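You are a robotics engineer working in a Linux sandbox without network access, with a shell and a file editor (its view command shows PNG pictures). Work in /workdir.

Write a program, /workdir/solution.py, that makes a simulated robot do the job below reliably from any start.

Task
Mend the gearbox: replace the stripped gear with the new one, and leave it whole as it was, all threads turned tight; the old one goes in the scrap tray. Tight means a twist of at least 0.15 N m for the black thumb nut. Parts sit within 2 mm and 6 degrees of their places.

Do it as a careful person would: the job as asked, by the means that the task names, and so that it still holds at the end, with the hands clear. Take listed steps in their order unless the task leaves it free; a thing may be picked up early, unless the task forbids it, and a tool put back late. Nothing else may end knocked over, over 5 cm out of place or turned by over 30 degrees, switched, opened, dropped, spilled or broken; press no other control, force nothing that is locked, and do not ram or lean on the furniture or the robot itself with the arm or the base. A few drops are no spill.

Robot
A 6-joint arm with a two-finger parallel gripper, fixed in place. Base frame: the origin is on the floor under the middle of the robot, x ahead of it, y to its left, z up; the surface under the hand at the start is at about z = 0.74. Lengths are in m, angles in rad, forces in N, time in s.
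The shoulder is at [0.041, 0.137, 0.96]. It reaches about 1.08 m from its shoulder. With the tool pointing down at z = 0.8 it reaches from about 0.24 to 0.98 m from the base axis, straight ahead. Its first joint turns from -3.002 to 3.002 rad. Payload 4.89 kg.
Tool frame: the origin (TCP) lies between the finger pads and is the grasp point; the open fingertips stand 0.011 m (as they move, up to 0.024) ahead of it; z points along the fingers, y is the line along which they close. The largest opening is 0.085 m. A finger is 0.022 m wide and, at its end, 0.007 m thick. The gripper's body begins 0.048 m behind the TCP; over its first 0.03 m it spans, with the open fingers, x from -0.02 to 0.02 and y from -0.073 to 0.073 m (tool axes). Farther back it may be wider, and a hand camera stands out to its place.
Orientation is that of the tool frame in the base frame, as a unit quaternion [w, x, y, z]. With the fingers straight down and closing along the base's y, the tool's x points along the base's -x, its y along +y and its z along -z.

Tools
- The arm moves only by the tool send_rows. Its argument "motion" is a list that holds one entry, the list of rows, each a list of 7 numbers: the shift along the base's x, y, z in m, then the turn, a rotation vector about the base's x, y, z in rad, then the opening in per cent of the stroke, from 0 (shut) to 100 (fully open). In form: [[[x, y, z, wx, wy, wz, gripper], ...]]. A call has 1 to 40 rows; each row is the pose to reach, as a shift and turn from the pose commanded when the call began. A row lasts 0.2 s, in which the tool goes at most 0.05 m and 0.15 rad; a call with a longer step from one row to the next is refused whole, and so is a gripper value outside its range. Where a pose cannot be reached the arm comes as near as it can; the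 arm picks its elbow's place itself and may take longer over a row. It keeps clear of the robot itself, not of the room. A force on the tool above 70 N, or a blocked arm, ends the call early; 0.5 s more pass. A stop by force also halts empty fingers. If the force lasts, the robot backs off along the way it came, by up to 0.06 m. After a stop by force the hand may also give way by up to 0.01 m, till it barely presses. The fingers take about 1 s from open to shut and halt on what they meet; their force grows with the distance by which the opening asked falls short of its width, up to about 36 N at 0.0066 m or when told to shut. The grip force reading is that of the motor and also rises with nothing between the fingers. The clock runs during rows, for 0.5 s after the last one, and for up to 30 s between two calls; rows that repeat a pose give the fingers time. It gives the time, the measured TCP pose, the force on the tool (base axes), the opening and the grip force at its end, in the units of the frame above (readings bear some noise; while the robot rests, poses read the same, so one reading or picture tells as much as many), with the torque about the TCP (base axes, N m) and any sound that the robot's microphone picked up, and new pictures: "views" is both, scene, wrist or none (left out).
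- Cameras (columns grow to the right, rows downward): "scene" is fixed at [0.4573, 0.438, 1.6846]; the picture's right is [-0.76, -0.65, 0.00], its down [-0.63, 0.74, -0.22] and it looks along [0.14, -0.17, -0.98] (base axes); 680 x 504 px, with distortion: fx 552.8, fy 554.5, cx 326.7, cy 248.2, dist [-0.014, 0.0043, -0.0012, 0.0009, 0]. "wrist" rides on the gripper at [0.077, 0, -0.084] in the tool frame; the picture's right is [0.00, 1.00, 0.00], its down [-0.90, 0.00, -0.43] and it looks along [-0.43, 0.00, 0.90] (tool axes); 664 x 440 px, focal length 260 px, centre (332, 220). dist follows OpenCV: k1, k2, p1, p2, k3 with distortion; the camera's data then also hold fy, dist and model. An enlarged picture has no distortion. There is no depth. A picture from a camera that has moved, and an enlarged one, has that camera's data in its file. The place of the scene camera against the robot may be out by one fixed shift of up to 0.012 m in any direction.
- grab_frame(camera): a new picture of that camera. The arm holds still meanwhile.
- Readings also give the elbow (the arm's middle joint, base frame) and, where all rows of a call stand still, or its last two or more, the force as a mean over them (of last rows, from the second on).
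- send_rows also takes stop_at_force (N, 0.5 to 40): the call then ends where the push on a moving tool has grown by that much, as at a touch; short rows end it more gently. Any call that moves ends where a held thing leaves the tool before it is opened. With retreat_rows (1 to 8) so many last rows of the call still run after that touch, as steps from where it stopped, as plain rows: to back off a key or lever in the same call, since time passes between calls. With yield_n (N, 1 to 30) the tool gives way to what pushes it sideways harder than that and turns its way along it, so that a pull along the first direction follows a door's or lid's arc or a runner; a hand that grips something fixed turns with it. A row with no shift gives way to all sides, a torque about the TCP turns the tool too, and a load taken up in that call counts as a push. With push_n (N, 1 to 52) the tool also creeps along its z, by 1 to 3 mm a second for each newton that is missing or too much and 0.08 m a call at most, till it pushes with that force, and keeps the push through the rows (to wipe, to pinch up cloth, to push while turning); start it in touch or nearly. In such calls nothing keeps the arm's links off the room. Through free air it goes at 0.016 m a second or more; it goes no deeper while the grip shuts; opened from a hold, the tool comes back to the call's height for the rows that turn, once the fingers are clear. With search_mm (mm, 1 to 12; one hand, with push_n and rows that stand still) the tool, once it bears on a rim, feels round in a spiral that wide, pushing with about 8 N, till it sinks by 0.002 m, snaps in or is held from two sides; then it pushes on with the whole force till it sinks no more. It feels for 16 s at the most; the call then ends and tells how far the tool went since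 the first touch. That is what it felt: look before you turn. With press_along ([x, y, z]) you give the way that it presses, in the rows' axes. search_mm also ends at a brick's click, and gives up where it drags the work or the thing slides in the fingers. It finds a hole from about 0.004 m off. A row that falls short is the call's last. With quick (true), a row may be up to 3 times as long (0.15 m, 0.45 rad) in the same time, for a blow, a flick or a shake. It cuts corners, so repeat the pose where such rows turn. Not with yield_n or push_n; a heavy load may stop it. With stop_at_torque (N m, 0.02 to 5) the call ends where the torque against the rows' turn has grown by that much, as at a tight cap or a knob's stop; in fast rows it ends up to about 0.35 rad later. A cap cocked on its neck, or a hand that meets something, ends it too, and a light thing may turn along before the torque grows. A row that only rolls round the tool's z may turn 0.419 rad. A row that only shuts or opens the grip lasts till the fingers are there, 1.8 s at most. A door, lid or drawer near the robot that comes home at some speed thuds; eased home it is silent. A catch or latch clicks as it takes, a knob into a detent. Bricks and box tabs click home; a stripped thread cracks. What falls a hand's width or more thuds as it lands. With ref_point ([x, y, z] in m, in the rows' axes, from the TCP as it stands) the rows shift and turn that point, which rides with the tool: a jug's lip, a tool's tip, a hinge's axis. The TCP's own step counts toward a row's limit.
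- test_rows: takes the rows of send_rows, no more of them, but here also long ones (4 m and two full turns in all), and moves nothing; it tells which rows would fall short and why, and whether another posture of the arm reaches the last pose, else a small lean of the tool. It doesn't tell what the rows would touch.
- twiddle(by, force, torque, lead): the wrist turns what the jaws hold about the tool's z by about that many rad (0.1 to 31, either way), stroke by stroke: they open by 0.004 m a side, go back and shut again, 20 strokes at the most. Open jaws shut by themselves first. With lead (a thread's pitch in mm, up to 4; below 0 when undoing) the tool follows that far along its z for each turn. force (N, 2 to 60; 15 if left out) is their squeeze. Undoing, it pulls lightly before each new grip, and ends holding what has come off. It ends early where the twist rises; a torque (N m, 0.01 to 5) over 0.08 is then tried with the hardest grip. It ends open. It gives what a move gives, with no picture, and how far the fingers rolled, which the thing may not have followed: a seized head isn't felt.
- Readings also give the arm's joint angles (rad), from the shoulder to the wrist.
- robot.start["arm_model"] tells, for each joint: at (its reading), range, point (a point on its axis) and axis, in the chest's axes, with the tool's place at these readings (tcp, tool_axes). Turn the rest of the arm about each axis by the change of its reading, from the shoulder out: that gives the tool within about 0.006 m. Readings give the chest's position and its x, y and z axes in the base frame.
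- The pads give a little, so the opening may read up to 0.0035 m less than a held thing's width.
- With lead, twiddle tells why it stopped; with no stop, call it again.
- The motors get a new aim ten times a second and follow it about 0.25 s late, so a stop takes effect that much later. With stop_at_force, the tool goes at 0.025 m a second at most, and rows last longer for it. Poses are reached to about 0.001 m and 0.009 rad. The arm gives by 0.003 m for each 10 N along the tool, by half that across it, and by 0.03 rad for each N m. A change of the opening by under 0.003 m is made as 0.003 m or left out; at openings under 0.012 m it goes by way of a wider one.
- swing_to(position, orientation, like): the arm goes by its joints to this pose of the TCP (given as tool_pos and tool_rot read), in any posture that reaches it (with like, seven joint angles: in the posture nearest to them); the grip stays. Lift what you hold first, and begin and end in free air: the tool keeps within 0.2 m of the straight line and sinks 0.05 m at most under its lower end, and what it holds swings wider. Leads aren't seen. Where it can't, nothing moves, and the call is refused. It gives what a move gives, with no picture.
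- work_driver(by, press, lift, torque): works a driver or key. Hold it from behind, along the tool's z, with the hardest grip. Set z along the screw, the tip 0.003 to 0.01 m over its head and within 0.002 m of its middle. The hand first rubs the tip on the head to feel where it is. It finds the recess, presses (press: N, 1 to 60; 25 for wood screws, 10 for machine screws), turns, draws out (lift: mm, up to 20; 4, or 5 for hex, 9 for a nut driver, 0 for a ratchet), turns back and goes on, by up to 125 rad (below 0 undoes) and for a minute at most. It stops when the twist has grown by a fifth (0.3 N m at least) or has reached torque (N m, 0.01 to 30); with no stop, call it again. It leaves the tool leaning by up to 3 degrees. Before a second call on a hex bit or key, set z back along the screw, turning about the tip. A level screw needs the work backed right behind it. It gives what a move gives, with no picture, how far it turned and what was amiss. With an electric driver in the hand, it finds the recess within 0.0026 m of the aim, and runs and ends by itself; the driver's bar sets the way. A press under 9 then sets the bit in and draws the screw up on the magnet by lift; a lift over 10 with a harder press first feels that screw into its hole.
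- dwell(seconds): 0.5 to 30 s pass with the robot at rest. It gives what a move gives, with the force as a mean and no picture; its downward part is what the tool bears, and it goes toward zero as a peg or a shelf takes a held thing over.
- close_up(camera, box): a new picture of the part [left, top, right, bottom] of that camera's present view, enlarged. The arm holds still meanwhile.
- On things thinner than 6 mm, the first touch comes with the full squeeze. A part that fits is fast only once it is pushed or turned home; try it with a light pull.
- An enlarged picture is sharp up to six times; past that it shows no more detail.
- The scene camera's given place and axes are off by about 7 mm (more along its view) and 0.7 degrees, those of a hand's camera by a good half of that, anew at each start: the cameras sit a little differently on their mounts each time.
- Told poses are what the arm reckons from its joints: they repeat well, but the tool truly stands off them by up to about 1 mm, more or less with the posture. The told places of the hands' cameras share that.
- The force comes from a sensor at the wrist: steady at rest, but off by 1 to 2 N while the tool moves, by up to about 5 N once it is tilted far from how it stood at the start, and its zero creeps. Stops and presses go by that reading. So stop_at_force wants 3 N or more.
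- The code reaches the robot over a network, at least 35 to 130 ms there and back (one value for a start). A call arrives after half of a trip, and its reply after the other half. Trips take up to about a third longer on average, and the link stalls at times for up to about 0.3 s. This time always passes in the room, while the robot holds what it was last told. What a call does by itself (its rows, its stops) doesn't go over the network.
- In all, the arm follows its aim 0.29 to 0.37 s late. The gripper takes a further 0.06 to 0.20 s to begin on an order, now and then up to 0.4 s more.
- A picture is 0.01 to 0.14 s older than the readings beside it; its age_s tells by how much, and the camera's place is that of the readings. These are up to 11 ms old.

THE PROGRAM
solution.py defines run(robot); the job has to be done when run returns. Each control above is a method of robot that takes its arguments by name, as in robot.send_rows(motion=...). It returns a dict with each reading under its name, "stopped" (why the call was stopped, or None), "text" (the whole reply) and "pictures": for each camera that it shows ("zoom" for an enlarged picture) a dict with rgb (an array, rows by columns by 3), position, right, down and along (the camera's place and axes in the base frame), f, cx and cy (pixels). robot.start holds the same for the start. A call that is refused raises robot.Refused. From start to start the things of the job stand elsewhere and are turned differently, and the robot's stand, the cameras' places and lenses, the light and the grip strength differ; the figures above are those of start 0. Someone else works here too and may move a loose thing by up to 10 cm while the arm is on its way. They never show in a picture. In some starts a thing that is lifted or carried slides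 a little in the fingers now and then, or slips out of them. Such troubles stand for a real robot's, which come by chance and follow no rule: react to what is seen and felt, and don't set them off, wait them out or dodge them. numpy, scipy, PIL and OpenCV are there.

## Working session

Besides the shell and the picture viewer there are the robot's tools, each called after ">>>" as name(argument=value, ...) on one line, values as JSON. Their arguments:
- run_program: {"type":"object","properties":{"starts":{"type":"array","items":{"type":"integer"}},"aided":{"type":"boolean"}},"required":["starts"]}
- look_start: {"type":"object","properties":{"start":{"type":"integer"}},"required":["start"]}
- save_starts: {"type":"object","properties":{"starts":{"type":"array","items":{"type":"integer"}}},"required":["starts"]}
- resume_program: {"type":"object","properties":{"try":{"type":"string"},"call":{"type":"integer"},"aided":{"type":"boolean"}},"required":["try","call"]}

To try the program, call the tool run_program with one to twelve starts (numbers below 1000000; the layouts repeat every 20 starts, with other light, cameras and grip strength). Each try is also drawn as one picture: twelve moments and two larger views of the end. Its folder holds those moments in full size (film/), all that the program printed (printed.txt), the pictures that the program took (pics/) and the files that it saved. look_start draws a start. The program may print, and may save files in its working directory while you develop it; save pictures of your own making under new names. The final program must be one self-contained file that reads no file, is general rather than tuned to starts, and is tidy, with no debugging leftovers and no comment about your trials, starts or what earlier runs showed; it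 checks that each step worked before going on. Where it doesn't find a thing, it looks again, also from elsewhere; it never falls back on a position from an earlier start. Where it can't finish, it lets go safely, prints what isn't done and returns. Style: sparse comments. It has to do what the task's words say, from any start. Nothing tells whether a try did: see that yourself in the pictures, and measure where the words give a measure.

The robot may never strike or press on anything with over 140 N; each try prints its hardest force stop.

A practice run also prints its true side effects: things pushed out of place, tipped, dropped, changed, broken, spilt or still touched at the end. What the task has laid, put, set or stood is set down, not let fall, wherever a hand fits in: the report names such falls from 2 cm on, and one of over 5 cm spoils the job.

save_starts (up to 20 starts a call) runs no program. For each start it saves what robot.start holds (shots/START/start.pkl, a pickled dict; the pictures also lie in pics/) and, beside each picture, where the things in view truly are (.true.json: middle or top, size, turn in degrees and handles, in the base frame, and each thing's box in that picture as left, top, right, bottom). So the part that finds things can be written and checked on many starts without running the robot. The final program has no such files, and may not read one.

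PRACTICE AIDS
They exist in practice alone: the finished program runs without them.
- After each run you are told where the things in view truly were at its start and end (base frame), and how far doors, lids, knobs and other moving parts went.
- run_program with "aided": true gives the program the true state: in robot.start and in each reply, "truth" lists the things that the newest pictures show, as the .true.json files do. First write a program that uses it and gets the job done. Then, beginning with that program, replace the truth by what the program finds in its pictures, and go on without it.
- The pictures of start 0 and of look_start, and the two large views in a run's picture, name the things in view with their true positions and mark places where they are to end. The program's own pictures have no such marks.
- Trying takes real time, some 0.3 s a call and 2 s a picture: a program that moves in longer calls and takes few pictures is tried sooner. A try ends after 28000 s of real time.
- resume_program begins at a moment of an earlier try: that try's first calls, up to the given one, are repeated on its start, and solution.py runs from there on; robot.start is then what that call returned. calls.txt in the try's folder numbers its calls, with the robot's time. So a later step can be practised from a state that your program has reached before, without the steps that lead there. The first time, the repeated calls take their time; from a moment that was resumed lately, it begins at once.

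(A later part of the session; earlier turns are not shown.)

```bash
cd /workdir && sed -n 1060,1400p solution.py
```

```text
        raise Failed('the frame could not be measured')

    def inspect(self, part, guess):
        """Looks closely whether the part is near this pose; if so, gives the picture."""
        self.rise()
        self.arm.reach(self.aloft(Pose.down(guess.pos, self.grasp(part, guess).yaw)), part.opening, rest=2)
        picture = self.look(np.vstack([guess(part.hull) + d for d in block((-0.02, 0.02), (-0.02, 0.02), [0])]))
        shifts = block(span(0.01, 0.001), span(0.01, 0.001), [0])
        pose, support = recognise(picture, part, guess, shifts, LYING)
        if support < 0.55:
            return None
        part.pose = pose
        return picture

    def plausible(self, point, part):
        """Whether a part may be sought there: in reach, on the board unless it rolls, and not where another is."""
        others = [self.frame * p.place if p.mounted else p.pose for p in self.parts if p is not part]
        spot = self.board.inverse()(point)[:2]
        near = (np.abs(spot) < BOARD_SIZE / 2 - [0.06, 0.02]).all() if part.long else spot[1] < 0.19
        return (near and 0.3 < gap(point, self.arm.shoulder) < 0.95
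                and all(np.linalg.norm(pose.pos - point) > 0.015 for pose in others if pose))

    def sightings(self, part, least=0.5, beyond=0.0):
        yaws = span(np.pi / 2, 0.03) if part is self.bar else (self.frame.yaw,)
        for picture in self.overviews():
            for match in self.lay_out(picture, part.shape.top).matches(part.colour, [part.patch], yaws, least, beyond):
                match = match.at(self.board.pos[2])
                if self.plausible(match.pos, part):
                    yield match

    def locate(self, part):
        """Finds a part that stands upright, and gives a close picture of it."""
        if part.mounted:
            self.survey()
        known = self.frame * part.place if part.mounted else part.pose
        for guess in chain([known] if known else [], self.sightings(part)):
            picture = self.inspect(part, guess)
            if picture:
                part.mounted = gap(part.pose.pos, self.frame(part.place.pos)) < 0.003
                if part.mounted:
                    part.phase = part.pose.yaw - self.frame.yaw
                return picture
        return None

    def seated(self, part):
        self.survey()
        place = self.frame * part.place
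        if not self.inspect(part, place):
            return False
        part.phase = part.pose.yaw - self.frame.yaw
        return (np.linalg.norm(part.pose.pos - place.pos) < 0.0015 and part.pose.tilt < 0.04
                and (part is not self.bar or abs(wrap(part.phase)) < 0.05))

    # ------------------------------------------------------------ handling

    def overhang(self, tool):
        return max(self.board.inverse()(tool(HAND))[:, 1].max() - 0.17, 0)

    def awkwardness(self, tool):
        """How near the hand would come to the gearbox and to what stands behind the board."""
        hand = self.frame.inverse()(tool(HAND))
        room = np.hypot(np.maximum(np.abs(hand[:, 0]) - STUDS[0], 0), hand[:, 1])
        crowding = np.where(hand[:, 2] < STUD_TIP + 0.011, 0.03 - room, 0).max()
        return (300 * max(crowding, 0) + 60 * self.overhang(tool) + 20 * (abs(self.arm.wrist_for(tool)) > WRIST_RANGE)
                + 0.3 * abs(wrap(tool.yaw - self.frame.yaw)))

    def grasp(self, part, pose, picture=None):
        """The tool's pose for gripping a part that lies at this pose."""
        tools = [self.arm.leaned(pose * Pose.down([0, 0, part.lift], yaw), pose.pos) for yaw in part.grips]
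        costs = np.array([self.awkwardness(tool) + 30 * abs(tool.rot[:, 1] @ pose.rot[:, 2]) for tool in tools])
        if part in self.gears and not part.mounted:
            costs += np.abs(wrap(part.grips + self.former_phase(part), np.pi))
        if picture and not part.mounted and part.shape is not COMPOUND_GEAR:
            chart = Map(picture, pose.pos, 0.06)
            reach = part.opening / 2 + np.array([0.001, 0.005, 0.009])
            fingers = block(span(0.012, 0.006), np.r_[reach, -reach], [0])
            costs += [10 * chart.read(chart.masks['off mat'], tool(fingers)).mean() for tool in tools]
        tool = tools[int(np.argmin(costs))]
        return tool.at(max(tool.pos[2], self.board.pos[2] + tip_reach(part.width) + 0.001))

    def hover(self, tool, opening=None):
        """Comes over this pose, the tool upright on the way."""
        self.rise()
        if tool.tilt < np.pi - 0.15:
            self.arm.reach(self.aloft(Pose.down(tool.pos, tool.yaw)), opening)
        self.arm.reach(self.aloft(tool), opening)

    def seize(self, part, tool, width, opening):
        """Grips and lifts a part, if it is where and as wide as expected."""
        self.hover(tool, opening)
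        self.arm.go(tool, step=0.005, stop_at_force=8)
        if self.arm.pose.pos[2] < tool.pos[2] + 0.003:
            self.arm.fingers(0)
            if abs(self.arm.width - width) < 0.003:
                self.lift(part)
                return True
            self.arm.fingers(opening)
        return False

    def pick(self, part):
        for attempt in range(ATTEMPTS):
            if part.fallen:
                self.recover(part, attempt > 1)
            picture = self.locate(part)
            if picture and self.seize(part, self.grasp(part, part.pose, picture), part.width, part.opening):
                return
            part.fallen = True
        raise Failed(f'the {part.name} could not be gripped')

    def lift(self, part):
        part.grip = self.arm.pose.inverse() * part.pose
        self.held, self.arm.load = part, self.arm.width
        above = self.aloft(self.arm.aim)
        for _ in range(3):
            if not self.arm.go(above, step=0.005, stop_at_force=12):
                part.mounted = False
                return
        self.release()
        raise Failed(f'the {part.name} is stuck')

    def release(self):
        part, self.held = self.held, None
        part.pose = self.arm.pose * part.grip
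        self.arm.fingers(part.girth + 0.014 if part.fallen else part.opening)

    def measure_grip(self):
        part, tool = self.held, self.arm.pose
        guess = tool * part.grip
        picture = self.eye.look(np.vstack([guess(part.hull) + d for d in block((-0.01, 0.01), (-0.01, 0.01), [0])]))
        shifts = block(span(0.004, 0.001), [0], span(0.002, 0.002))
        pose, support = recognise(picture, part, guess, shifts, HELD, facing=tool.yaw)
        if support < 0.72:
            shifts = block(span(0.014, 0.001), [0], span(0.012, 0.002))
            leans = block([0], span(0.35, 0.05), [0])
            slid = recognise(picture, part, guess, shifts, HELD, leans, tool.yaw)
            pose, support = max((pose, support), slid, key=lambda result: result[1])
        if support < 0.55:
            raise Askew('sits askew in the fingers')
        part.grip = tool.inverse() * pose

    def lower(self, tool, slow):
        """Goes down till it touches, gently from the height slow on, and gives the height that is left."""
        if not self.arm.go(tool.raised(slow), step=0.005, stop_at_force=7):
            self.arm.go(tool.raised(-0.006), step=0.002, stop_at_force=4)
        return self.arm.pose.pos[2] - tool.pos[2]

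    def set_down(self, pose, height=TRAVEL):
        """Carries the held part at this height and sets it down at this pose, unless something is in the way."""
        def tool_for(yaw):
            tool = self.arm.leaned(pose.turned(yaw) * part.grip.inverse(), pose.pos)
            return tool.raised(part.radius * np.sin((tool * part.grip).tilt))

        part, height = self.held, self.board.pos[2] + height
        yaw = min((0.0,) if part is self.bar else span(np.pi, 0.2), key=lambda a: self.awkwardness(tool_for(a)))
        self.arm.reach(tool_for(yaw).at(height), rest=1)
        with suppress(Askew):
            self.measure_grip()
        tool = tool_for((self.arm.pose * part.grip).yaw - pose.yaw)
        self.arm.reach(tool.at(height))
        if self.lower(tool, 0.012) > 0.006:
            self.rise()
            return False
        self.release()
        part.pose = Pose.flat(level(part.pose.pos, pose.pos[2]), part.pose.yaw)
        self.rise()
        return True

    def free_spots(self, part):
        """Clear places on the mat near the gearbox, best first."""
        chart, side = self.chart, np.sign(part.place.pos[0] - 0.02)
        room = ndimage.distance_transform_edt(chart.masks['mat'] & ~chart.within(self.rests, (0.21, 0.06))) * Map.STEP
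        wanted = self.frame([0.15 * side, -0.11, 0] if part.shape is NUT else [0.05 * side, 0.108, 0])
        stretch = np.maximum(chart.distances(self.arm.shoulder) - 0.82, 0)
        cost = chart.distances(wanted) + 3 * stretch + 9 * (room < part.radius + 0.022)
        while cost.min() < 0.6:
            spot = chart.points[np.unravel_index(np.argmin(cost), cost.shape)]
            yield Pose.flat(level(spot, self.board.pos[2]), self.frame.yaw)
            cost[chart.distances(spot) < 0.06] = 9

    def park(self, part):
        if part.fallen:
            return self.lay_down(part)
        if part is self.bar:
            yaw = self.rests.yaw + np.pi * round(wrap((self.arm.pose * part.grip).yaw - self.rests.yaw) / np.pi)
            spots = [Pose.flat(self.rests.pos, yaw)] * 2
        else:
            spots = islice(self.free_spots(part), 4)
        if not any(self.set_down(spot) for spot in spots):
            raise Failed(f'there is no room to set the {part.name} down')

    def look_round(self):
        """Charts the board, and finds the rests for the top bar and the scrap tray on it."""
        yaws = span(np.pi / 2, 0.03)
        self.tray = None
        for picture in self.overviews():
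            self.chart = self.lay_out(picture, 0.004)
            if not self.rests:
                self.rests = next(iter(self.lay_out(picture, REST_TOP).matches('off mat', RESTS, yaws)), None)
            if not self.tray:
                trays = self.lay_out(picture, 0.8 * TRAY_RIM).matches('orange', [TRAY], yaws[::2], 0.6)
                self.tray = trays[0].at(self.board.pos[2] + TRAY_FLOOR) if trays else None
            if self.rests and self.tray:
                return
        raise Failed('the scrap tray is not in sight' if self.rests else 'the rests for the top bar are not in sight')

    def move(self, part, take, put):
        """Takes a part and puts it somewhere, taking it up again if it slips."""
        for _ in range(ATTEMPTS):
            try:
                take(part)
                put(part)
                return
            except Askew as trouble:
                print(f'The {part.name} {trouble}.')
                self.park(part)
            except Slipped as trouble:
                print(f'The {part.name} {trouble}.')
                self.held = None
                under = self.arm.pose * part.grip
                part.pose = Pose.flat(level(under.pos, self.board.pos[2]), under.yaw)
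            part.fallen, part.mounted = True, False
            if part is self.old and self.in_tray():
                return
        raise Failed(f'the {part.name} keeps slipping')

    # ------------------------------------------------------------ after a fall

    def views_round(self, part, guess):
        tall = gap(guess.pos, self.frame.pos) < 0.11 and abs(self.frame.inverse()(guess.pos)[1]) < 0.035
        reach = (part.radius + 0.032) * np.array([-1, 1])
        window = level(guess.pos, self.board.pos[2]) + block(reach, reach, (0, 0.09 if tall else 0.015))
        self.rise()
        for quarters in (0, -1, 2, 1):
            tool = self.arm.eased(self.aloft(Pose.down(guess.pos, self.board.yaw + quarters * np.pi / 2)).raised(0.02))
            with suppress(Failed):
                self.arm.reach(Pose(tool.pos - self.board.rot[:, 1] * self.overhang(tool), tool.rot), STROKE, rest=2)
            yield self.look(window)

    def study(self, part):
        """Finds a part whichever way it lies, and what stands around it."""
        home = self.frame * part.place
        roll, least, convincing = (0, 0.6, 1.05) if part.long else (0.25, 0.8, 1.3)
        visited, best = [], (least, None, None)
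        for guess in chain([part.pose or home], self.sightings(part, 0.25, roll), [home]):
            while all(gap(guess.pos, place) > 0.02 for place in visited):
                visited.append(guess.pos)
                pictures = list(self.views_round(part, guess))
                pose, likeness = Search(pictures, part).near(guess, self.board.pos[2])
                if likeness > 0.6 and self.plausible(pose.pos, part):
                    guess = pose
                    best = max(best, (likeness, pose, pictures), key=lambda result: result[0])
            if best[0] > convincing:
                break
        _, part.pose, pictures = best
        if not part.pose:
            raise Failed(f'the {part.name} is not in sight')
        charts = [self.lay_out(picture, 0.004) for picture in (*pictures, next(self.overviews()))]
        self.room = Room(charts, self, part)

    def stands(self, part):
        """Whether a part stands upright where it can be gripped as usual."""
        if part.pose.tilt > 1 or np.ptp(part.pose(part.shape.slices(1)[0])[:, 2]) > 0.0045:
            return False
        levels = [z for z in (0, part.place.pos[2]) if abs(part.pose.pos[2] - self.board.pos[2] - z) < 0.0025]
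        part.pose = Pose.flat(level(part.pose.pos, self.board.pos[2] + levels[0]) if levels else part.pose.pos,
                              part.pose.yaw)
        tool = self.grasp(part, part.pose)
        return (gap(part.pose.pos, self.frame(part.place.pos)) < 0.003
                or self.room.clash(tool(np.vstack([BODY, finger_points(part.width)]))) < 0.3)

    def rim_grasps(self, part):
        """Ways to grip a part across its rim, each with a rating of what it is good for."""
        floor, hull = part.lowest(part.pose) + 0.001, part.pose(part.hull)
        fingers, tip = finger_points(part.girth), tip_reach(part.girth)
        yaws = TOOTH_GAPS if part.shape is COMPOUND_GEAR else part.grips
        offsets, roll = [0], 0.0
        if part is self.bar:
            offsets, roll = span(0.096, 0.032), wrap(heading(part.pose.rot[2, ::-1]), np.pi)
        middle = part.pose * Pose(part.shape.middle, turn([-roll, 0, 0]))
        for yaw, pitch, offset, shift in product(yaws, span(np.pi, PITCH_STEP), offsets, span(0.005, 0.005)):
            contact = (middle * Pose.down([offset, 0, 0], yaw)).pitched(pitch)
            hangs_low = part is self.bar and abs(np.sin(pitch)) > 0.2
            beside = (contact.pos - self.frame.pos) @ self.board.rot[:, 0] > 0.19
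            if contact.tilt < np.pi - STEEPEST_GRASP or hangs_low and not beside:
                continue
            tool = contact * Pose.flat([shift, 0, 0.006 + 0.01 * abs(roll) - tip])
            tool = tool.raised(max(floor - tool(fingers)[:, 2].min(), 0))
            x, _, z = tool.inverse()(contact.pos)
            hold = min(0.011 - abs(x), tip - z, 0.004)
            if hold > 0.001 and tool.inverse()(hull)[:, 2].min() > -0.035:
                outcome = min(unrest(np.clip(abs(pitch) + way * EASY_PITCH, 0, np.pi)) for way in (-1, 1))
                yield tool, outcome + 3 * abs(offset) + 10 * abs(shift) - 100 * hold

    def trouble(self, tool, fingers):
        return 3 * (self.room.clash(tool(fingers)) + self.room.clash(tool(BODY))) + 20 * self.arm.strained(tool)

    def rim_grasp(self, part, tried):
        """The best grasp unlike those tried, if there is any."""
        def cost(tool, rating):
            slant = 0.3 * (np.pi - tool.tilt) + 6 * tool.rot[2, 1] ** 2
            return rating + self.trouble(tool, fingers) + 3 * repeats(tool, tried) + slant

        fingers = finger_points(part.girth)
        return min(self.rim_grasps(part), key=lambda grasp: cost(*grasp), default=[None])[0]

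    def pushes(self, part):
        """Ways to push a part along with shut fingers, or to topple the bar off its edge: start and shift."""
        middle, rim = part.pose(part.shape.middle), part.pose(part.shape.rim.points)
        yaws, asides, length = (0, np.pi) if part.long else span(np.pi, np.pi / 8), span(0.008, 0.002), 0.05
        heights = part.lowest(part.pose) + 0.002, self.board.pos[2] + FRAME.top + 0.002
        if part.on_edge:
            yaws, asides, length = (-np.pi / 2, np.pi / 2), span(0.08, 0.02), 0.022
            heights = middle[2] + np.array([0.004, 0.008, 0.012])
        for yaw, aside, height in product(yaws, asides, heights):
            lane = Pose.flat(level(middle, height), part.pose.yaw + yaw)
            x, y, z = lane.inverse()(rim).T
            if (z[np.abs(y - aside) < 0.008] > 0.002 + 0.003 * part.on_edge).any():
                for side in (0, np.pi) if part.on_edge else (-np.pi / 2, np.pi / 2):
                    yield lane * Pose.down([x.min() - 0.016, aside, tip_reach(0)], side), length * lane.rot[:, 0]

    def shove(self, part, tried):
        """Pushes a part that is hemmed in towards more room."""
        def cost(tool, way):
            return (max(self.trouble(Pose(tool.pos + share * way, tool.rot), fingers) for share in (0, 0.3, 0.7, 1))
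                    + 3 * self.room.clash(rim + 0.8 * way + 0.004 * UP) - 100 * way @ (rim.mean(0) - self.frame.pos)
                    + 3 * repeats(tool, tried) + 20 * tool.pos[2])

        rim, fingers = part.pose(part.shape.rim.points), finger_points(0)
        tool, way = min(self.pushes(part), key=lambda push: cost(*push), default=(None, None))
        if not tool:
            return
        tried.append(tool)
        self.hover(tool, 0.0)
        if not self.arm.go(tool, step=0.005, stop_at_force=5):
            self.arm.go(Pose(tool.pos + way, tool.rot), step=0.003, stop_at_force=5)
            way = way / np.linalg.norm(way)
            part.pose = Pose(part.pose.pos + way * max((self.arm.pose.pos - tool.pos) @ way - 0.009, 0), part.pose.rot)
            self.arm.go(Pose(self.arm.aim.pos - 0.005 * way, tool.rot))

    def lay_down(self, part):
        """Sets a part down in a clear place, turned as far towards upright as the hand allows."""
```

```bash
cd /workdir && sed -n 1400,1660p solution.py
```

```text
        """Sets a part down in a clear place, turned as far towards upright as the hand allows."""
        def touching(pitch):
            tool = Pose.down([0, 0, 0], 0).pitched(pitch)
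            lowest = min(part.lowest(tool * part.grip), tool(fingers)[:, 2].min())
            return Pose(-level((tool * part.grip)(part.shape.middle), lowest), tool.rot)

        def cost(place):
            return (self.trouble(place * tool, fingers) + 3 * self.room.clash(place(bed))
                    + min(self.trouble(place * steep, fingers) / 3, 1.5) + abs(place.rot[:, 0] @ self.board.rot[:, 1])
                    + 2 * gap(place.pos, self.board([0.2, 0.035, 0])) + (gap(place.pos, part.pose.pos) < 0.04))

        fingers = finger_points(part.girth)
        tool = min((t for t in map(touching, span(1.48, PITCH_STEP)) if t(BODY)[:, 2].min() > 0.002),
                   key=lambda t: unrest((t * part.grip).tilt) + 0.1 * (np.pi - t.tilt))
        bed = block(span(part.radius + 0.025, 0.004), span(part.girth / 2 + 0.025, 0.004), [0.004])
        steep = Pose.down([-part.radius, 0, 0.025], 0).pitched(STEEPEST_GRASP)
        places = (self.board * Pose.flat(spot, yaw) for spot in block(span(0.32, 0.02), span(0.12, 0.02), [0])
                  for yaw in np.r_[span(0.5, 0.25), np.pi + span(0.5, 0.25)])
        tool = min(places, key=cost) * tool
        self.hover(tool)
        self.lower(tool, 0.012)
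        self.release()
        part.pose = Pose.flat(part.pose(part.shape.middle), part.pose.yaw)

    def recover(self, part, elsewhere):
        """Brings a part that may lie any way to stand upright."""
        tried, shoves, shoved = [], [], False
        for _ in range(12):
            self.study(part)
            if not elsewhere and self.stands(part):
                part.fallen = part.mounted = False
                return
            tool = None if part.on_edge else self.rim_grasp(part, tried)
            hemmed_in = not tool or len(tried) > 1 or self.trouble(tool, finger_points(part.girth)) > 2
            shoved = part.on_edge or hemmed_in and not shoved and part.pose.pos[2] < self.board.pos[2] + 0.03
            if shoved:
                self.shove(part, shoves)
            elif tool:
                tried.append(tool)
                width = np.ptp(part.pose(part.shape.rim.points) @ tool.rot[:, 1])
                if self.seize(part, tool, width, part.girth + 0.014):
                    self.lay_down(part)
                    tried, elsewhere = [], False
        raise Failed(f'the {part.name} could not be set upright')

    # ------------------------------------------------------------ taking apart

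    def take_off(self, part):
        self.look_round()
        self.move(part, self.unscrew if part.shape is NUT else self.pick, self.park)

    def put_in_tray(self, part):
        """Goes round the front of the gearbox, where the part can be carried low."""
        here, there = self.frame.inverse()([self.arm.aim.pos, self.tray.pos])[:, 0]
        low = TRAY_RIM + 0.02 + part.lift
        for x, z in ((here, TRAVEL), (here, low), (there, low)):
            self.arm.reach(Pose(self.frame([x, -0.085, z]), self.arm.aim.rot))
        if not self.set_down(self.tray, low):
            self.park(part)

    def in_tray(self):
        """Whether the stripped gear lies in the tray, whichever way up."""
        old = self.old
        picture = None if old.fallen else self.locate(old)
        if not picture:
            old.fallen = True
            self.study(old)
        middle = old.pose(old.shape.middle)
        chart = Map(picture, middle, 0.05) if picture else self.room.chart
        return (middle[2] < self.board.pos[2] + TRAY_RIM
                and chart.read(chart.masks['orange'], middle[:2] + ring(0.033)).mean() > 0.6)

    def scrap(self):
        for _ in range(3):
            self.look_round()
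            self.move(self.old, self.pick, self.put_in_tray)
            if self.in_tray():
                return
        raise Failed('the stripped gear does not stay in the tray')

    # ------------------------------------------------------------ putting together

    def meshing_phase(self, part):
        """The turn at which a gear's teeth fall between those of the pinion that drives it."""
        stage = self.gears.index(part)
        if stage == 0:
            return self.old.phase
        return -wrap(self.gears[stage - 1].phase, PINION_PITCH) * DISC_PITCH / PINION_PITCH

    def former_phase(self, part):
        return (self.old if part is self.gears[0] else part).phase

    def seat(self, part):
        """Puts the held part over its shaft or studs and lets go once it is home."""
        home = THREAD_LENGTH if part.shape is NUT else 0.0
        tip = part.tip - part.place.pos[2] - home
        reverse = part is self.bar and part.grip.rot[0, 0] < 0
        for third in (0, 0, 1, -1, 0, 1, -1):
            self.survey(np.pi * reverse)
            phase = 0.0 if part is self.bar else (self.arm.pose * part.grip).yaw - self.frame.yaw
            if part in self.gears:
                phase += np.clip(wrap(self.former_phase(part) - phase, np.pi), -0.3, 0.3)
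                phase += wrap(self.meshing_phase(part) + third * DISC_PITCH / 3 - phase, DISC_PITCH)
            tool = (self.frame * part.place).raised(home).turned(phase) * part.grip.inverse()
            self.hover(tool)
            height = self.lower(tool, tip + 0.004)
            if abs(height - tip) < 0.003:
                self.arm.stay(3, push_n=6, search_mm=3)
            elif 0.0015 < height < tip:
                self.arm.stay(5, push_n=8)
            if abs(self.arm.pose.pos[2] - tool.pos[2]) < 0.0022:
                self.release()
                part.mounted = True
                return
        raise Failed(f'the {part.name} does not go home')

    def fetch(self, part):
        """Picks a part for fitting. If it has fallen, the gears that it may have struck are checked first."""
        if part.fallen:
            self.recover(part, False)
            fitted = [gear for gear in self.gears if gear.mounted and gear is not part]
            upset = [gear for gear in fitted if not self.seated(gear)]
            again = fitted[fitted.index(upset[0]):] if upset else []
            for gear in reversed(again):
                gear.fallen, gear.mounted = gear in upset, gear not in upset
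                self.take_off(gear)
            for gear in again:
                self.install(gear)
        self.pick(part)

    def install(self, part):
        for _ in range(3):
            self.move(part, self.fetch, self.seat)
            if self.seated(part):
                return
            part.fallen, part.mounted = True, False
        raise Failed(f'the {part.name} does not sit right')

    # ------------------------------------------------------------ the nuts

    def regrip(self, part, point, way):
        """Grips a nut with the wrist wound back for a whole stroke; way is 1 to undo and -1 to do up."""
        arm = self.arm
        if arm.opening < part.opening:
            arm.fingers(part.opening)
        tool = arm.wound(point, way * WRIST_RANGE)
        if arm.aim.pos[2] > point[2] + 0.01:
            arm.reach(self.aloft(tool), wrist=way * WRIST_RANGE)
            arm.go(tool, step=0.005, stop_at_force=8)
        else:
            arm.go(tool, wrist=way * WRIST_RANGE)
        idle = arm.twist
        arm.fingers(0)
        if abs(arm.width - part.width) > 0.003:
            raise Failed(f'the {part.name} could not be gripped')
        return idle

    def stroke(self, way, **options):
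        """Turns the gripped nut along its thread and gives the turns made, and whether it came to a stop."""
        start = self.arm.wrist
        angle = start + way * WRIST_RANGE
        rows = [(UP * share * angle * THREAD_PITCH / (2 * np.pi), UP * share * angle, 0.0)
                for share in np.linspace(0, 1, 15)[1:]]
        stopped = self.arm.send(rows, quick=True, **options)
        return abs(self.arm.wrist - start) / (2 * np.pi), stopped

    def comes_off(self):
        start = self.arm.aim
        before = self.arm.pose.pos[2]
        self.arm.send([(UP * height, np.zeros(3), 0.0) for height in (0.001, 0.002, 0.003, 0.003, 0.003)])
        if self.arm.pose.pos[2] - before > 0.002:
            return True
        self.arm.go(start)
        return False

    def unscrew(self, part):
        if part.fallen:
            return self.pick(part)
        if not (self.locate(part) and part.mounted):
            raise Failed(f'the {part.name} is not on its stud')
        turns = 0.0
        for _ in range(14):
            foot = self.frame(part.place.pos) + UP * min(turns * THREAD_PITCH, THREAD_LENGTH)
            self.regrip(part, foot + UP * part.lift, 1)
            turns += self.stroke(1)[0]
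            if turns * THREAD_PITCH > THREAD_LENGTH and self.comes_off():
                part.pose = Pose.flat(self.arm.pose.pos - UP * part.lift, self.arm.pose.yaw)
                return self.lift(part)
        raise Failed(f'the {part.name} does not come off')

    def tighten(self, idle):
        """Turns on in small steps and gives the greatest twist felt."""
        twist = 0.0
        for _ in range(24):
            self.arm.send([(np.zeros(3), -0.045 * UP, 0.0)] * 2)
            twist = max(twist, self.arm.twist - idle)
            if twist > TIGHT:
                break
        return twist

    def screw_down(self, part):
        turns, stopped = 0.0, False
        for _ in range(16):
            foot = self.frame(part.place.pos) + UP * max(THREAD_LENGTH - turns * THREAD_PITCH - 0.0005, 0)
            idle = self.regrip(part, foot + UP * part.lift, -1)
            if stopped and (twist := self.tighten(idle)) > 0.85 * TIGHT:
                self.arm.fingers(part.opening)
                print(f'The {part.name} is tight at {twist:.2f} N m after {turns:.1f} turns.')
                return
            made, stopped = self.stroke(-1, stop_at_torque=0.08)
            turns += made
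        raise Failed(f'the {part.name} does not come tight')

    def screw_on(self, part):
        self.move(part, self.pick, self.seat)
        self.survey()
        self.screw_down(part)
        if not self.seated(part):
            raise Failed(f'the {part.name} is not down on the bar')

    def check(self):
        if not self.in_tray():
            self.scrap()
        for part in (self.bar, *self.nuts):
            if not self.seated(part):
                raise Failed(f'the {part.name} is out of place')

    def withdraw(self):
        """Sets down what is still in the hand and takes the hand away."""
        with suppress(Failed, self.robot.Refused):
            if self.held:
                self.rise()
                self.park(self.held)
        with suppress(Failed, self.robot.Refused):
            if self.held:
                self.arm.go(self.arm.aim.at(self.board.pos[2]), step=0.002, stop_at_force=4)
                self.release()
            self.arm.fingers(max(self.arm.opening, self.nuts[0].opening))
            if self.board:
                next(self.overviews())


def run(robot):
    job = Job(robot)
    steps = job.steps()
    try:
        while steps:
            steps[0][1]()
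            steps.pop(0)
        print('The gearbox is mended.')
    except Exception as trouble:
        print(f'Stopped: {trouble}. Not done: {"; ".join(name for name, _ in steps)}.')
    job.withdraw()
```

>>> run_program(starts=[97,98,99,120,121,122,123,124])

```text
start 97: the program ran to its end; ended at 848 s after 481 calls; force stops 0; side effects: none; picture: runs/039_start97/film.png
truly, at the start (base frame, m): new gear middle [0.578, 0.172, 0.757], turned 69.0 degrees; blue gear middle [0.617, 0.39, 0.806], turned -90.0 degrees; red drum gear middle [0.617, 0.354, 0.813], turned -90.0 degrees; top bar middle [0.617, 0.4, 0.824], turned -90.0 degrees; black thumb nut middle [0.617, 0.49, 0.834], turned -90.0 degrees; black thumb nut middle [0.617, 0.31, 0.834], turned -90.0 degrees; stripped gear middle [0.618, 0.427, 0.799], turned -90.0 degrees; scrap top [0.614, 0.586, 0.753], turned -17.0 degrees; motor pinion middle [0.617, 0.463, 0.794], turned to -0.0 degrees (shut 0.0, open 360.0); gearbox frame middle [0.617, 0.4, 0.793], turned -90.0 degrees; gearbox project board middle [0.632, 0.4, 0.75], turned -90.0 degrees; scrap tray middle [0.614, 0.586, 0.759], turned -17.0 degrees
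truly, at the end (base frame, m): new gear middle [0.616, 0.427, 0.799], turned 90.0 degrees; blue gear middle [0.616, 0.39, 0.806], turned 90.0 degrees; red drum gear middle [0.616, 0.354, 0.813], turned -90.0 degrees; top bar middle [0.616, 0.4, 0.824], turned -91.0 degrees; black thumb nut middle [0.617, 0.49, 0.834], turned -138.0 degrees; black thumb nut middle [0.616, 0.31, 0.834], turned -120.0 degrees; stripped gear middle [0.613, 0.586, 0.761], turned -132.0 degrees; scrap top [0.614, 0.586, 0.753], turned -17.0 degrees; motor pinion middle [0.617, 0.463, 0.794], turned to 0.0 degrees (shut 0.0, open 360.0); gearbox frame middle [0.616, 0.4, 0.793], turned -90.0 degrees; gearbox project board middle [0.632, 0.4, 0.75], turned -90.0 degrees; scrap tray middle [0.614, 0.586, 0.759], turned -17.0 degrees; gearbox leaflet middle [0.903, 0.405, 0.873], turned -90.0 degrees
truly, parts that move: motor pinion turns from 0 (shut) to 360 (open) degrees: -0 at the start, -0 to -0 on the way, 0 at the end
The blue gear slipped out of the fingers.
The nut at the drum end is tight at 0.34 N m after 6.0 turns.
The nut at the motor end is tight at 0.32 N m after 6.0 turns.
The gearbox is mended.

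start 98: the program ran to its end; ended at 761 s after 439 calls; force stops 0; side effects: none; picture: runs/039_start98/film.png
truly, at the start (base frame, m): new gear middle [0.645, 0.145, 0.757], turned -40.0 degrees; blue gear middle [0.617, 0.39, 0.806], turned -90.0 degrees; red drum gear middle [0.617, 0.353, 0.813], turned -90.0 degrees; top bar middle [0.617, 0.4, 0.824], turned -90.0 degrees; black thumb nut middle [0.617, 0.49, 0.834], turned -90.0 degrees; black thumb nut middle [0.617, 0.31, 0.834], turned -90.0 degrees; stripped gear middle [0.618, 0.426, 0.799], turned -90.0 degrees; scrap top [0.642, 0.645, 0.753], turned -90.0 degrees; motor pinion middle [0.617, 0.463, 0.794], turned to -0.0 degrees (shut 0.0, open 360.0); gearbox frame middle [0.617, 0.4, 0.793], turned -90.0 degrees; gearbox project board middle [0.632, 0.4, 0.75], turned -90.0 degrees
truly, at the end (base frame, m): new gear middle [0.617, 0.426, 0.799], turned -90.0 degrees; blue gear middle [0.617, 0.39, 0.806], turned -90.0 degrees; red drum gear middle [0.617, 0.354, 0.813], turned -90.0 degrees; top bar middle [0.617, 0.4, 0.824], turned -90.0 degrees; black thumb nut middle [0.617, 0.49, 0.834], turned -131.0 degrees; black thumb nut middle [0.617, 0.31, 0.834], turned -119.0 degrees; stripped gear middle [0.643, 0.645, 0.761], turned -87.0 degrees; scrap top [0.642, 0.645, 0.753], turned -90.0 degrees; motor pinion middle [0.617, 0.463, 0.794], turned to 0.0 degrees (shut 0.0, open 360.0); gearbox frame middle [0.617, 0.4, 0.793], turned -90.0 degrees; gearbox project board middle [0.632, 0.4, 0.75], turned -90.0 degrees; gearbox leaflet middle [0.9, 0.4, 0.873], turned -90.0 degrees; scrap tray middle [0.642, 0.645, 0.759], turned -90.0 degrees
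truly, parts that move: motor pinion turns from 0 (shut) to 360 (open) degrees: -0 at the start, -0 to -0 on the way, 0 at the end
The top bar slipped out of the fingers.
The nut at the drum end is tight at 0.30 N m after 6.0 turns.
The nut at the motor end is tight at 0.30 N m after 6.0 turns.
The gearbox is mended.

start 99: the program ran to its end; ended at 732 s after 393 calls; force stops 0; side effects: none; picture: runs/039_start99/film.png
truly, at the start (base frame, m): new gear middle [0.649, -0.032, 0.757], turned 93.0 degrees; blue gear middle [0.617, 0.19, 0.806], turned -90.0 degrees; red drum gear middle [0.617, 0.153, 0.813], turned -90.0 degrees; top bar middle [0.617, 0.2, 0.824], turned -90.0 degrees; black thumb nut middle [0.617, 0.29, 0.834], turned -90.0 degrees; black thumb nut middle [0.617, 0.11, 0.834], turned -90.0 degrees; stripped gear middle [0.618, 0.226, 0.799], turned -90.0 degrees; scrap top [0.642, 0.445, 0.753], turned -90.0 degrees; motor pinion middle [0.617, 0.263, 0.794], turned to -0.0 degrees (shut 0.0, open 360.0); gearbox frame middle [0.617, 0.2, 0.793], turned -90.0 degrees; gearbox project board middle [0.632, 0.2, 0.75], turned -90.0 degrees; scrap tray middle [0.642, 0.445, 0.759], turned -90.0 degrees
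truly, at the end (base frame, m): new gear middle [0.617, 0.227, 0.799], turned 89.0 degrees; blue gear middle [0.617, 0.191, 0.806], turned -90.0 degrees; red drum gear middle [0.617, 0.154, 0.813], turned -91.0 degrees; top bar middle [0.618, 0.2, 0.824], turned -90.0 degrees; black thumb nut middle [0.617, 0.29, 0.834], turned -117.0 degrees; black thumb nut middle [0.617, 0.11, 0.834], turned -96.0 degrees; stripped gear middle [0.644, 0.445, 0.761], turned -87.0 degrees; scrap top [0.642, 0.445, 0.753], turned -90.0 degrees; motor pinion middle [0.617, 0.263, 0.794], turned to -0.0 degrees (shut 0.0, open 360.0); gearbox frame middle [0.617, 0.2, 0.793], turned -90.0 degrees; gearbox project board middle [0.632, 0.2, 0.75], turned -90.0 degrees; gearbox leaflet middle [0.907, 0.191, 0.873], turned -91.0 degrees; scrap tray middle [0.642, 0.445, 0.759], turned -90.0 degrees
truly, parts that move: motor pinion turns from 0 (shut) to 360 (open) degrees: -0 at the start, -0 to -0 on the way, -0 at the end
The nut at the drum end is tight at 0.29 N m after 6.0 turns.
The nut at the motor end is tight at 0.29 N m after 6.0 turns.
The gearbox is mended.

start 120: the program ran to its end; ended at 858 s after 505 calls; force stops 0; side effects: none; picture: runs/039_start120/film.png
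truly, at the start (base frame, m): new gear middle [0.605, 0.108, 0.757], turned -41.0 degrees; blue gear middle [0.667, 0.29, 0.806], turned -90.0 degrees; red drum gear middle [0.667, 0.254, 0.813], turned -90.0 degrees; top bar middle [0.667, 0.3, 0.824], turned -90.0 degrees; black thumb nut middle [0.667, 0.39, 0.834], turned -90.0 degrees; black thumb nut middle [0.667, 0.21, 0.834], turned -90.0 degrees; stripped gear middle [0.668, 0.327, 0.799], turned -90.0 degrees; scrap top [0.692, 0.545, 0.753], turned -90.0 degrees; teal club t-shirt middle [0.669, -0.231, 0.772], its own corners (two of the hem, then the upper outer ends) [[0.665, -0.152, 0.741], [0.673, -0.224, 0.741], [0.571, -0.28, 0.741], [0.746, -0.176, 0.741]], the middle of its top edge [0.647, -0.315, 0.745], 20% lying open
truly, at the end (base frame, m): new gear middle [0.667, 0.327, 0.799], turned -76.0 degrees; blue gear middle [0.667, 0.291, 0.806], turned -95.0 degrees; red drum gear middle [0.667, 0.254, 0.813], turned -88.0 degrees; top bar middle [0.667, 0.3, 0.824], turned -90.0 degrees; black thumb nut middle [0.667, 0.391, 0.834], turned -40.0 degrees; black thumb nut middle [0.668, 0.211, 0.834], turned -109.0 degrees; stripped gear middle [0.693, 0.545, 0.761], turned -88.0 degrees; scrap top [0.692, 0.545, 0.753], turned -90.0 degrees; motor pinion middle [0.667, 0.364, 0.794], turned to -0.0 degrees (shut 0.0, open 360.0); gearbox frame middle [0.667, 0.301, 0.793], turned -90.0 degrees; gearbox project board middle [0.682, 0.3, 0.75], turned -90.0 degrees; gearbox leaflet middle [0.95, 0.3, 0.873], turned -90.0 degrees; scrap tray middle [0.692, 0.545, 0.759], turned -90.0 degrees
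truly, parts that move: motor pinion turns from 0 (shut) to 360 (open) degrees: -0 at the start, -0 to -0 on the way, -0 at the end
The nut at the drum end is tight at 0.33 N m after 6.0 turns.
The nut at the motor end is tight at 0.30 N m after 6.0 turns.
The gearbox is mended.

start 121: the program ran to its end; ended at 902 s after 497 calls; force stops 0; side effects: none; picture: runs/039_start121/film.png
truly, at the start (base frame, m): new gear middle [0.678, 0.177, 0.757], turned -164.0 degrees; blue gear middle [0.617, 0.39, 0.806], turned -90.0 degrees; red drum gear middle [0.617, 0.353, 0.813], turned -90.0 degrees; top bar middle [0.617, 0.4, 0.824], turned -90.0 degrees; black thumb nut middle [0.617, 0.49, 0.834], turned -90.0 degrees; black thumb nut middle [0.617, 0.31, 0.834], turned -90.0 degrees; stripped gear middle [0.618, 0.426, 0.799], turned -90.0 degrees; scrap top [0.642, 0.645, 0.753], turned -90.0 degrees; gearbox frame middle [0.617, 0.4, 0.793], turned -90.0 degrees; gearbox project board middle [0.632, 0.4, 0.75], turned -90.0 degrees; motor pinion middle [0.617, 0.463, 0.794], turned to -0.0 degrees (shut 0.0, open 360.0); teal club t-shirt middle [0.619, -0.131, 0.772], its own corners (two of the hem, then the upper outer ends) [[0.615, -0.052, 0.741], [0.623, -0.124, 0.741], [0.521, -0.18, 0.741], [0.696, -0.076, 0.741]], the middle of its top edge [0.597, -0.215, 0.745], 20% lying open; green lead middle [0.889, 0.095, 0.743]; gearbox leaflet middle [0.9, 0.4, 0.873], turned -90.0 degrees
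truly, at the end (base frame, m): new gear middle [0.617, 0.427, 0.799], turned -91.0 degrees; blue gear middle [0.616, 0.39, 0.806], turned -91.0 degrees; red drum gear middle [0.616, 0.353, 0.813], turned -91.0 degrees; top bar middle [0.616, 0.399, 0.824], turned -91.0 degrees; black thumb nut middle [0.617, 0.49, 0.834], turned -135.0 degrees; black thumb nut middle [0.615, 0.31, 0.834], turned -121.0 degrees; stripped gear middle [0.644, 0.643, 0.761], turned -90.0 degrees; scrap top [0.642, 0.645, 0.753], turned -90.0 degrees; motor pinion middle [0.617, 0.463, 0.794], turned to -0.0 degrees (shut 0.0, open 360.0); gearbox frame middle [0.616, 0.4, 0.793], turned -91.0 degrees; gearbox project board middle [0.632, 0.4, 0.75], turned -90.0 degrees; gearbox leaflet middle [0.9, 0.4, 0.873], turned -90.0 degrees; scrap tray middle [0.642, 0.645, 0.759], turned -90.0 degrees
truly, parts that move: motor pinion turns from 0 (shut) to 360 (open) degrees: -0 at the start, -0 to -0 on the way, -0 at the end
The blue gear slipped out of the fingers.
The top bar slipped out of the fingers.
The nut at the drum end is tight at 0.33 N m after 6.0 turns.
The nut at the motor end is tight at 0.33 N m after 6.0 turns.
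The gearbox is mended.

start 122: the program ran to its end; ended at 729 s after 401 calls; force stops 0; side effects: none; picture: runs/039_start122/film.png
truly, at the start (base frame, m): new gear middle [0.58, 0.076, 0.757], turned 70.0 degrees; blue gear middle [0.617, 0.29, 0.806], turned -90.0 degrees; red drum gear middle [0.617, 0.253, 0.813], turned -90.0 degrees; top bar middle [0.617, 0.3, 0.824], turned -90.0 degrees; black thumb nut middle [0.617, 0.39, 0.834], turned -90.0 degrees; black thumb nut middle [0.617, 0.21, 0.834], turned -90.0 degrees; stripped gear middle [0.618, 0.326, 0.799], turned -90.0 degrees; scrap top [0.588, 0.477, 0.753], turned -88.0 degrees; motor pinion middle [0.617, 0.363, 0.794], turned to -0.0 degrees (shut 0.0, open 360.0); gearbox frame middle [0.617, 0.3, 0.793], turned -90.0 degrees; scrap tray middle [0.588, 0.477, 0.759], turned -88.0 degrees; gearbox project board middle [0.632, 0.3, 0.75], turned -90.0 degrees
truly, at the end (base frame, m): new gear middle [0.617, 0.327, 0.799], turned 104.0 degrees; blue gear middle [0.617, 0.29, 0.806], turned -96.0 degrees; red drum gear middle [0.617, 0.254, 0.813], turned -88.0 degrees; top bar middle [0.618, 0.299, 0.824], turned -90.0 degrees; black thumb nut middle [0.618, 0.39, 0.834], turned -130.0 degrees; black thumb nut middle [0.617, 0.21, 0.834], turned -112.0 degrees; stripped gear middle [0.591, 0.475, 0.761], turned -124.0 degrees; scrap top [0.588, 0.477, 0.753], turned -88.0 degrees; motor pinion middle [0.617, 0.363, 0.794], turned to -0.0 degrees (shut 0.0, open 360.0); gearbox frame middle [0.617, 0.3, 0.793], turned -90.0 degrees; gearbox project board middle [0.632, 0.3, 0.75], turned -90.0 degrees; scrap tray middle [0.588, 0.477, 0.759], turned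 -88.0 degrees; gearbox leaflet middle [0.9, 0.3, 0.873], turned -90.0 degrees
truly, parts that move: motor pinion turns from 0 (shut) to 360 (open) degrees: -0 at the start, -0 to -0 on the way, -0 at the end
The nut at the drum end is tight at 0.29 N m after 6.0 turns.
The nut at the motor end is tight at 0.41 N m after 6.0 turns.
The gearbox is mended.

start 123: the program ran to its end; ended at 724 s after 406 calls; force stops 0; side effects: none; picture: runs/039_start123/film.png
truly, at the start (base frame, m): new gear middle [0.617, 0.191, 0.757], turned -30.0 degrees; blue gear middle [0.617, 0.34, 0.806], turned -90.0 degrees; red drum gear middle [0.617, 0.304, 0.813], turned -90.0 degrees; top bar middle [0.617, 0.35, 0.824], turned -90.0 degrees; black thumb nut middle [0.617, 0.44, 0.834], turned -90.0 degrees; black thumb nut middle [0.617, 0.26, 0.834], turned -90.0 degrees; stripped gear middle [0.618, 0.377, 0.799], turned -90.0 degrees; scrap top [0.644, 0.536, 0.753], turned -158.0 degrees
truly, at the end (base frame, m): new gear middle [0.617, 0.376, 0.799], turned -76.0 degrees; blue gear middle [0.617, 0.341, 0.806], turned -95.0 degrees; red drum gear middle [0.617, 0.304, 0.813], turned -88.0 degrees; top bar middle [0.617, 0.35, 0.824], turned -90.0 degrees; black thumb nut middle [0.617, 0.44, 0.834], turned -134.0 degrees; black thumb nut middle [0.617, 0.26, 0.834], turned -116.0 degrees; stripped gear middle [0.644, 0.537, 0.761], turned -60.0 degrees; scrap top [0.644, 0.536, 0.753], turned -158.0 degrees; gearbox frame middle [0.617, 0.35, 0.793], turned -90.0 degrees; gearbox project board middle [0.632, 0.35, 0.75], turned -90.0 degrees; scrap tray middle [0.644, 0.536, 0.759], turned -158.0 degrees; gearbox leaflet middle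 [0.9, 0.35, 0.873], turned -90.0 degrees
truly, parts that move: motor pinion turns from 0 (shut) to 360 (open) degrees: -0 at the start, -0 to -0 on the way, -0 at the end
The nut at the drum end is tight at 0.33 N m after 6.0 turns.
The nut at the motor end is tight at 0.31 N m after 6.0 turns.
The gearbox is mended.

start 124: the program ran to its end; ended at 707 s after 402 calls; force stops 0; side effects: none; picture: runs/039_start124/film.png
truly, at the start (base frame, m): new gear middle [0.596, 0.175, 0.757], turned 103.0 degrees; blue gear middle [0.617, 0.39, 0.806], turned -90.0 degrees; red drum gear middle [0.617, 0.353, 0.813], turned -90.0 degrees; top bar middle [0.617, 0.4, 0.824], turned -90.0 degrees; black thumb nut middle [0.617, 0.49, 0.834], turned -90.0 degrees; black thumb nut middle [0.617, 0.31, 0.834], turned -90.0 degrees; stripped gear middle [0.618, 0.426, 0.799], turned -90.0 degrees; scrap top [0.642, 0.645, 0.753], turned -90.0 degrees; teal club t-shirt middle [0.619, -0.131, 0.772], its own corners (two of the hem, then the upper outer ends) [[0.615, -0.052, 0.741], [0.623, -0.124, 0.741], [0.521, -0.18, 0.741], [0.696, -0.076, 0.741]], the middle of its top edge [0.597, -0.215, 0.745], 20% lying open; blue lead middle [0.835, -0.094, 0.743]; blue plug middle [0.809, -0.203, 0.746], turned -180.0 degrees; blue plug middle [0.861, -0.203, 0.746], turned 180.0 degrees; green lead middle [0.889, 0.095, 0.743]
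truly, at the end (base frame, m): new gear middle [0.617, 0.426, 0.799], turned 90.0 degrees; blue gear middle [0.617, 0.39, 0.806], turned -90.0 degrees; red drum gear middle [0.617, 0.354, 0.813], turned -90.0 degrees; top bar middle [0.617, 0.399, 0.824], turned -90.0 degrees; black thumb nut middle [0.617, 0.49, 0.834], turned -132.0 degrees; black thumb nut middle [0.617, 0.31, 0.834], turned -123.0 degrees; stripped gear middle [0.644, 0.644, 0.761], turned -90.0 degrees; scrap top [0.642, 0.645, 0.753], turned -90.0 degrees; motor pinion middle [0.617, 0.463, 0.794], turned to -0.0 degrees (shut 0.0, open 360.0); gearbox frame middle [0.617, 0.4, 0.793], turned -90.0 degrees; gearbox project board middle [0.632, 0.4, 0.75], turned -90.0 degrees; gearbox leaflet middle [0.907, 0.416, 0.873], turned -90.0 degrees; scrap tray middle [0.642, 0.645, 0.759], turned -90.0 degrees
truly, parts that move: motor pinion turns from 0 (shut) to 360 (open) degrees: -0 at the start, -0 to -0 on the way, -0 at the end
The nut at the drum end is tight at 0.33 N m after 6.0 turns.
The nut at the motor end is tight at 0.31 N m after 6.0 turns.
The gearbox is mended.
```

View /workdir/runs/039_start120/film.png

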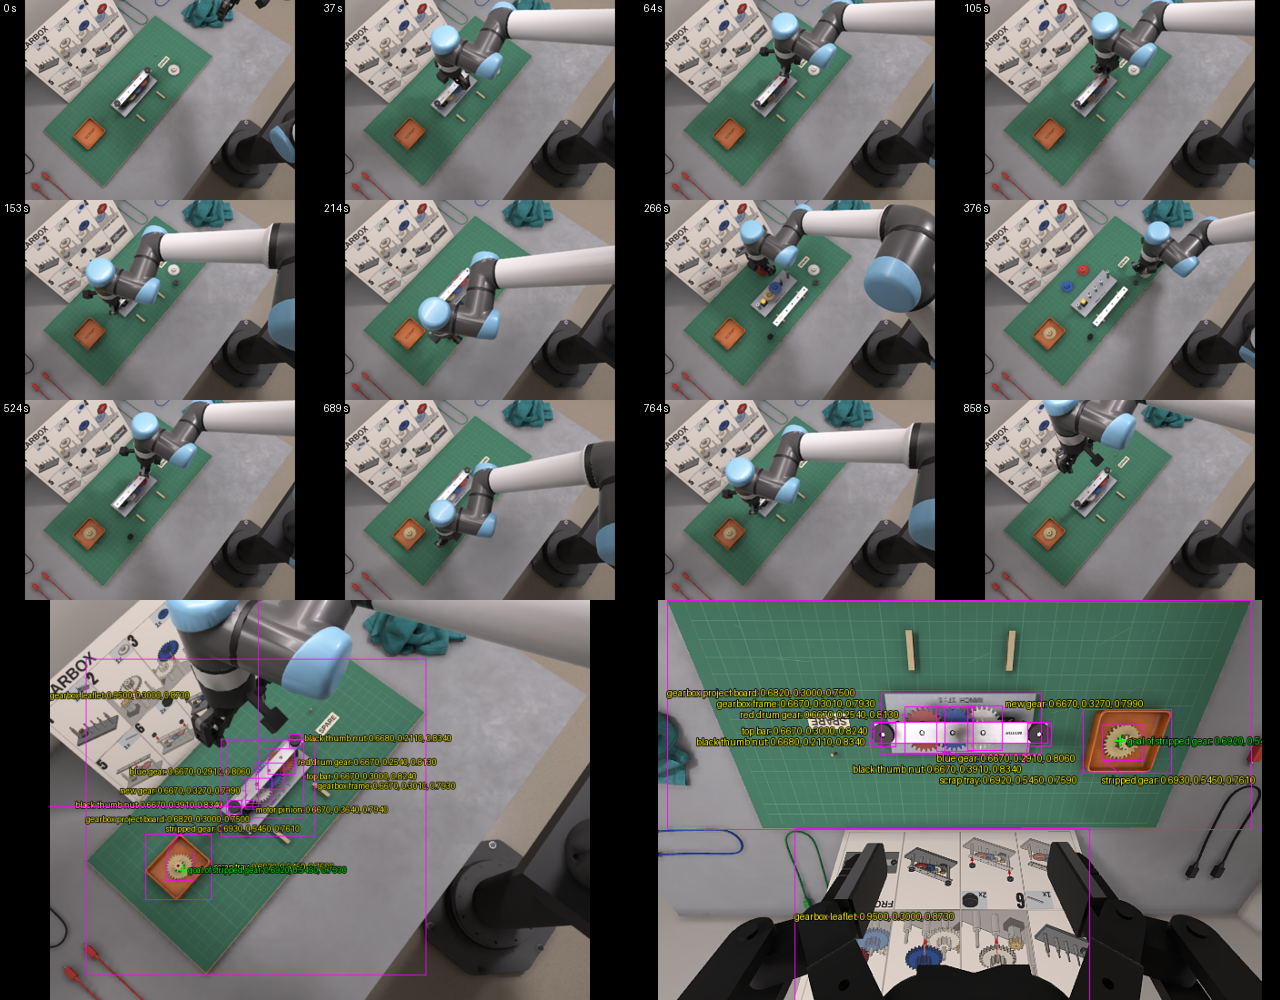

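```bash
cd /workdir && head -5 runs/039_start120/calls.txt | cut -c1-250; echo ...; tail -n 175 runs/039_start120/calls.txt | cut -c1-170; ls runs/039_start120/pics | tail -30
```

```text
1 0.1 s grab_frame
2 3.5 s send_rows
3 3.6 s close_up
4 6.5 s send_rows
5 6.6 s close_up
...
331 593.0 s send_rows
332 594.0 s send_rows
333 595.0 s send_rows
334 596.0 s send_rows
335 597.1 s send_rows
336 598.1 s send_rows
337 599.3 s send_rows
338 600.5 s send_rows
339 602.1 s send_rows
340 602.2 s close_up
341 603.7 s send_rows
342 603.7 s close_up
343 606.2 s send_rows
344 606.2 s close_up
345 608.5 s send_rows
346 608.5 s close_up
347 611.0 s send_rows
348 611.0 s close_up
349 613.8 s send_rows
350 613.8 s close_up
351 615.9 s send_rows
352 615.9 s close_up
353 618.0 s send_rows
354 618.0 s close_up
355 620.9 s send_rows
356 620.9 s close_up
357 623.5 s send_rows
358 623.5 s close_up
359 625.6 s send_rows
360 625.6 s close_up
361 627.3 s send_rows
362 627.4 s close_up
363 629.6 s send_rows
364 629.7 s close_up
365 632.4 s send_rows
366 632.4 s close_up
367 634.5 s send_rows
368 634.6 s close_up
369 636.3 s send_rows
370 636.3 s close_up
371 638.8 s send_rows
372 638.8 s close_up
373 641.3 s send_rows
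374 641.4 s close_up
375 644.6 s send_rows
376 644.7 s close_up
377 647.4 s send_rows
378 647.4 s close_up
379 650.1 s send_rows
380 650.1 s close_up
381 652.0 s send_rows
382 652.2 s close_up
383 654.4 s send_rows
384 654.5 s close_up
385 656.5 s send_rows
386 656.6 s close_up
387 658.4 s send_rows
388 658.5 s close_up
389 660.9 s send_rows
390 661.0 s close_up
391 663.6 s send_rows
392 663.7 s close_up
393 665.6 s send_rows
394 665.6 s close_up
395 668.3 s send_rows
396 668.4 s close_up
397 670.2 s send_rows
398 670.3 s close_up
399 672.1 s send_rows
400 672.1 s close_up
401 674.0 s send_rows
402 674.0 s close_up
403 677.4 s send_rows
404 677.5 s close_up
405 681.1 s send_rows
406 681.1 s close_up
407 684.0 s send_rows
408 688.8 s send_rows
409 690.2 s send_rows
410 695.6 s send_rows
411 703.9 s send_rows
412 705.7 s send_rows
413 710.7 s send_rows
414 712.8 s send_rows
415 714.0 s send_rows
416 716.6 s send_rows
417 717.6 s send_rows
418 720.2 s send_rows
419 720.3 s close_up
420 722.1 s send_rows
421 722.1 s close_up
422 724.0 s send_rows
423 724.0 s close_up
424 725.8 s send_rows
425 725.9 s close_up
426 729.4 s send_rows
427 729.5 s close_up
428 732.1 s send_rows
429 732.2 s close_up
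430 733.0 s send_rows
431 738.1 s send_rows
432 739.5 s send_rows
433 744.5 s send_rows
434 746.7 s send_rows
435 746.8 s close_up
436 746.8 s close_up
437 748.1 s send_rows
438 749.6 s send_rows
439 751.4 s send_rows
440 752.6 s send_rows
441 753.8 s send_rows
442 755.4 s send_rows
443 755.5 s close_up
444 757.0 s send_rows
445 758.6 s send_rows
446 760.0 s send_rows
447 764.2 s send_rows
448 765.4 s send_rows
449 769.0 s send_rows
450 770.5 s send_rows
451 774.3 s send_rows
452 775.5 s send_rows
453 778.9 s send_rows
454 780.3 s send_rows
455 784.1 s send_rows
456 785.3 s send_rows
457 788.9 s send_rows
458 790.4 s send_rows
459 794.2 s send_rows
460 795.2 s send_rows
461 798.6 s send_rows
462 800.0 s send_rows
463 804.6 s send_rows
464 805.8 s send_rows
465 809.2 s send_rows
466 810.6 s send_rows
467 814.1 s send_rows
468 815.3 s send_rows
469 818.9 s send_rows
470 820.3 s send_rows
471 823.7 s send_rows
472 824.7 s send_rows
473 827.5 s send_rows
474 829.1 s send_rows
475 830.1 s send_rows
476 831.1 s send_rows
477 832.1 s send_rows
478 833.1 s send_rows
479 834.1 s send_rows
480 835.2 s send_rows
481 836.2 s send_rows
482 837.2 s send_rows
483 838.4 s send_rows
484 839.6 s send_rows
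485 841.4 s send_rows
486 841.5 s close_up
487 843.2 s send_rows
488 843.2 s close_up
489 845.1 s send_rows
490 845.1 s close_up
491 847.6 s send_rows
492 847.7 s close_up
493 849.0 s send_rows
494 849.0 s close_up
495 850.4 s send_rows
496 850.4 s close_up
497 851.9 s send_rows
498 852.0 s close_up
499 853.4 s send_rows
500 853.5 s close_up
501 855.2 s send_rows
502 855.2 s close_up
503 856.1 s send_rows
504 857.9 s send_rows
505 857.9 s close_up
476_zoom.json
476_zoom.png
478_zoom.json
478_zoom.png
484_zoom.json
484_zoom.png
485_zoom.json
485_zoom.png
492_zoom.json
492_zoom.png
537_zoom.json
537_zoom.png
539_zoom.json
539_zoom.png
541_zoom.json
541_zoom.png
544_zoom.json
544_zoom.png
546_zoom.json
546_zoom.png
548_zoom.json
548_zoom.png
550_zoom.json
550_zoom.png
552_zoom.json
552_zoom.png
554_zoom.json
554_zoom.png
557_zoom.json
557_zoom.png
```

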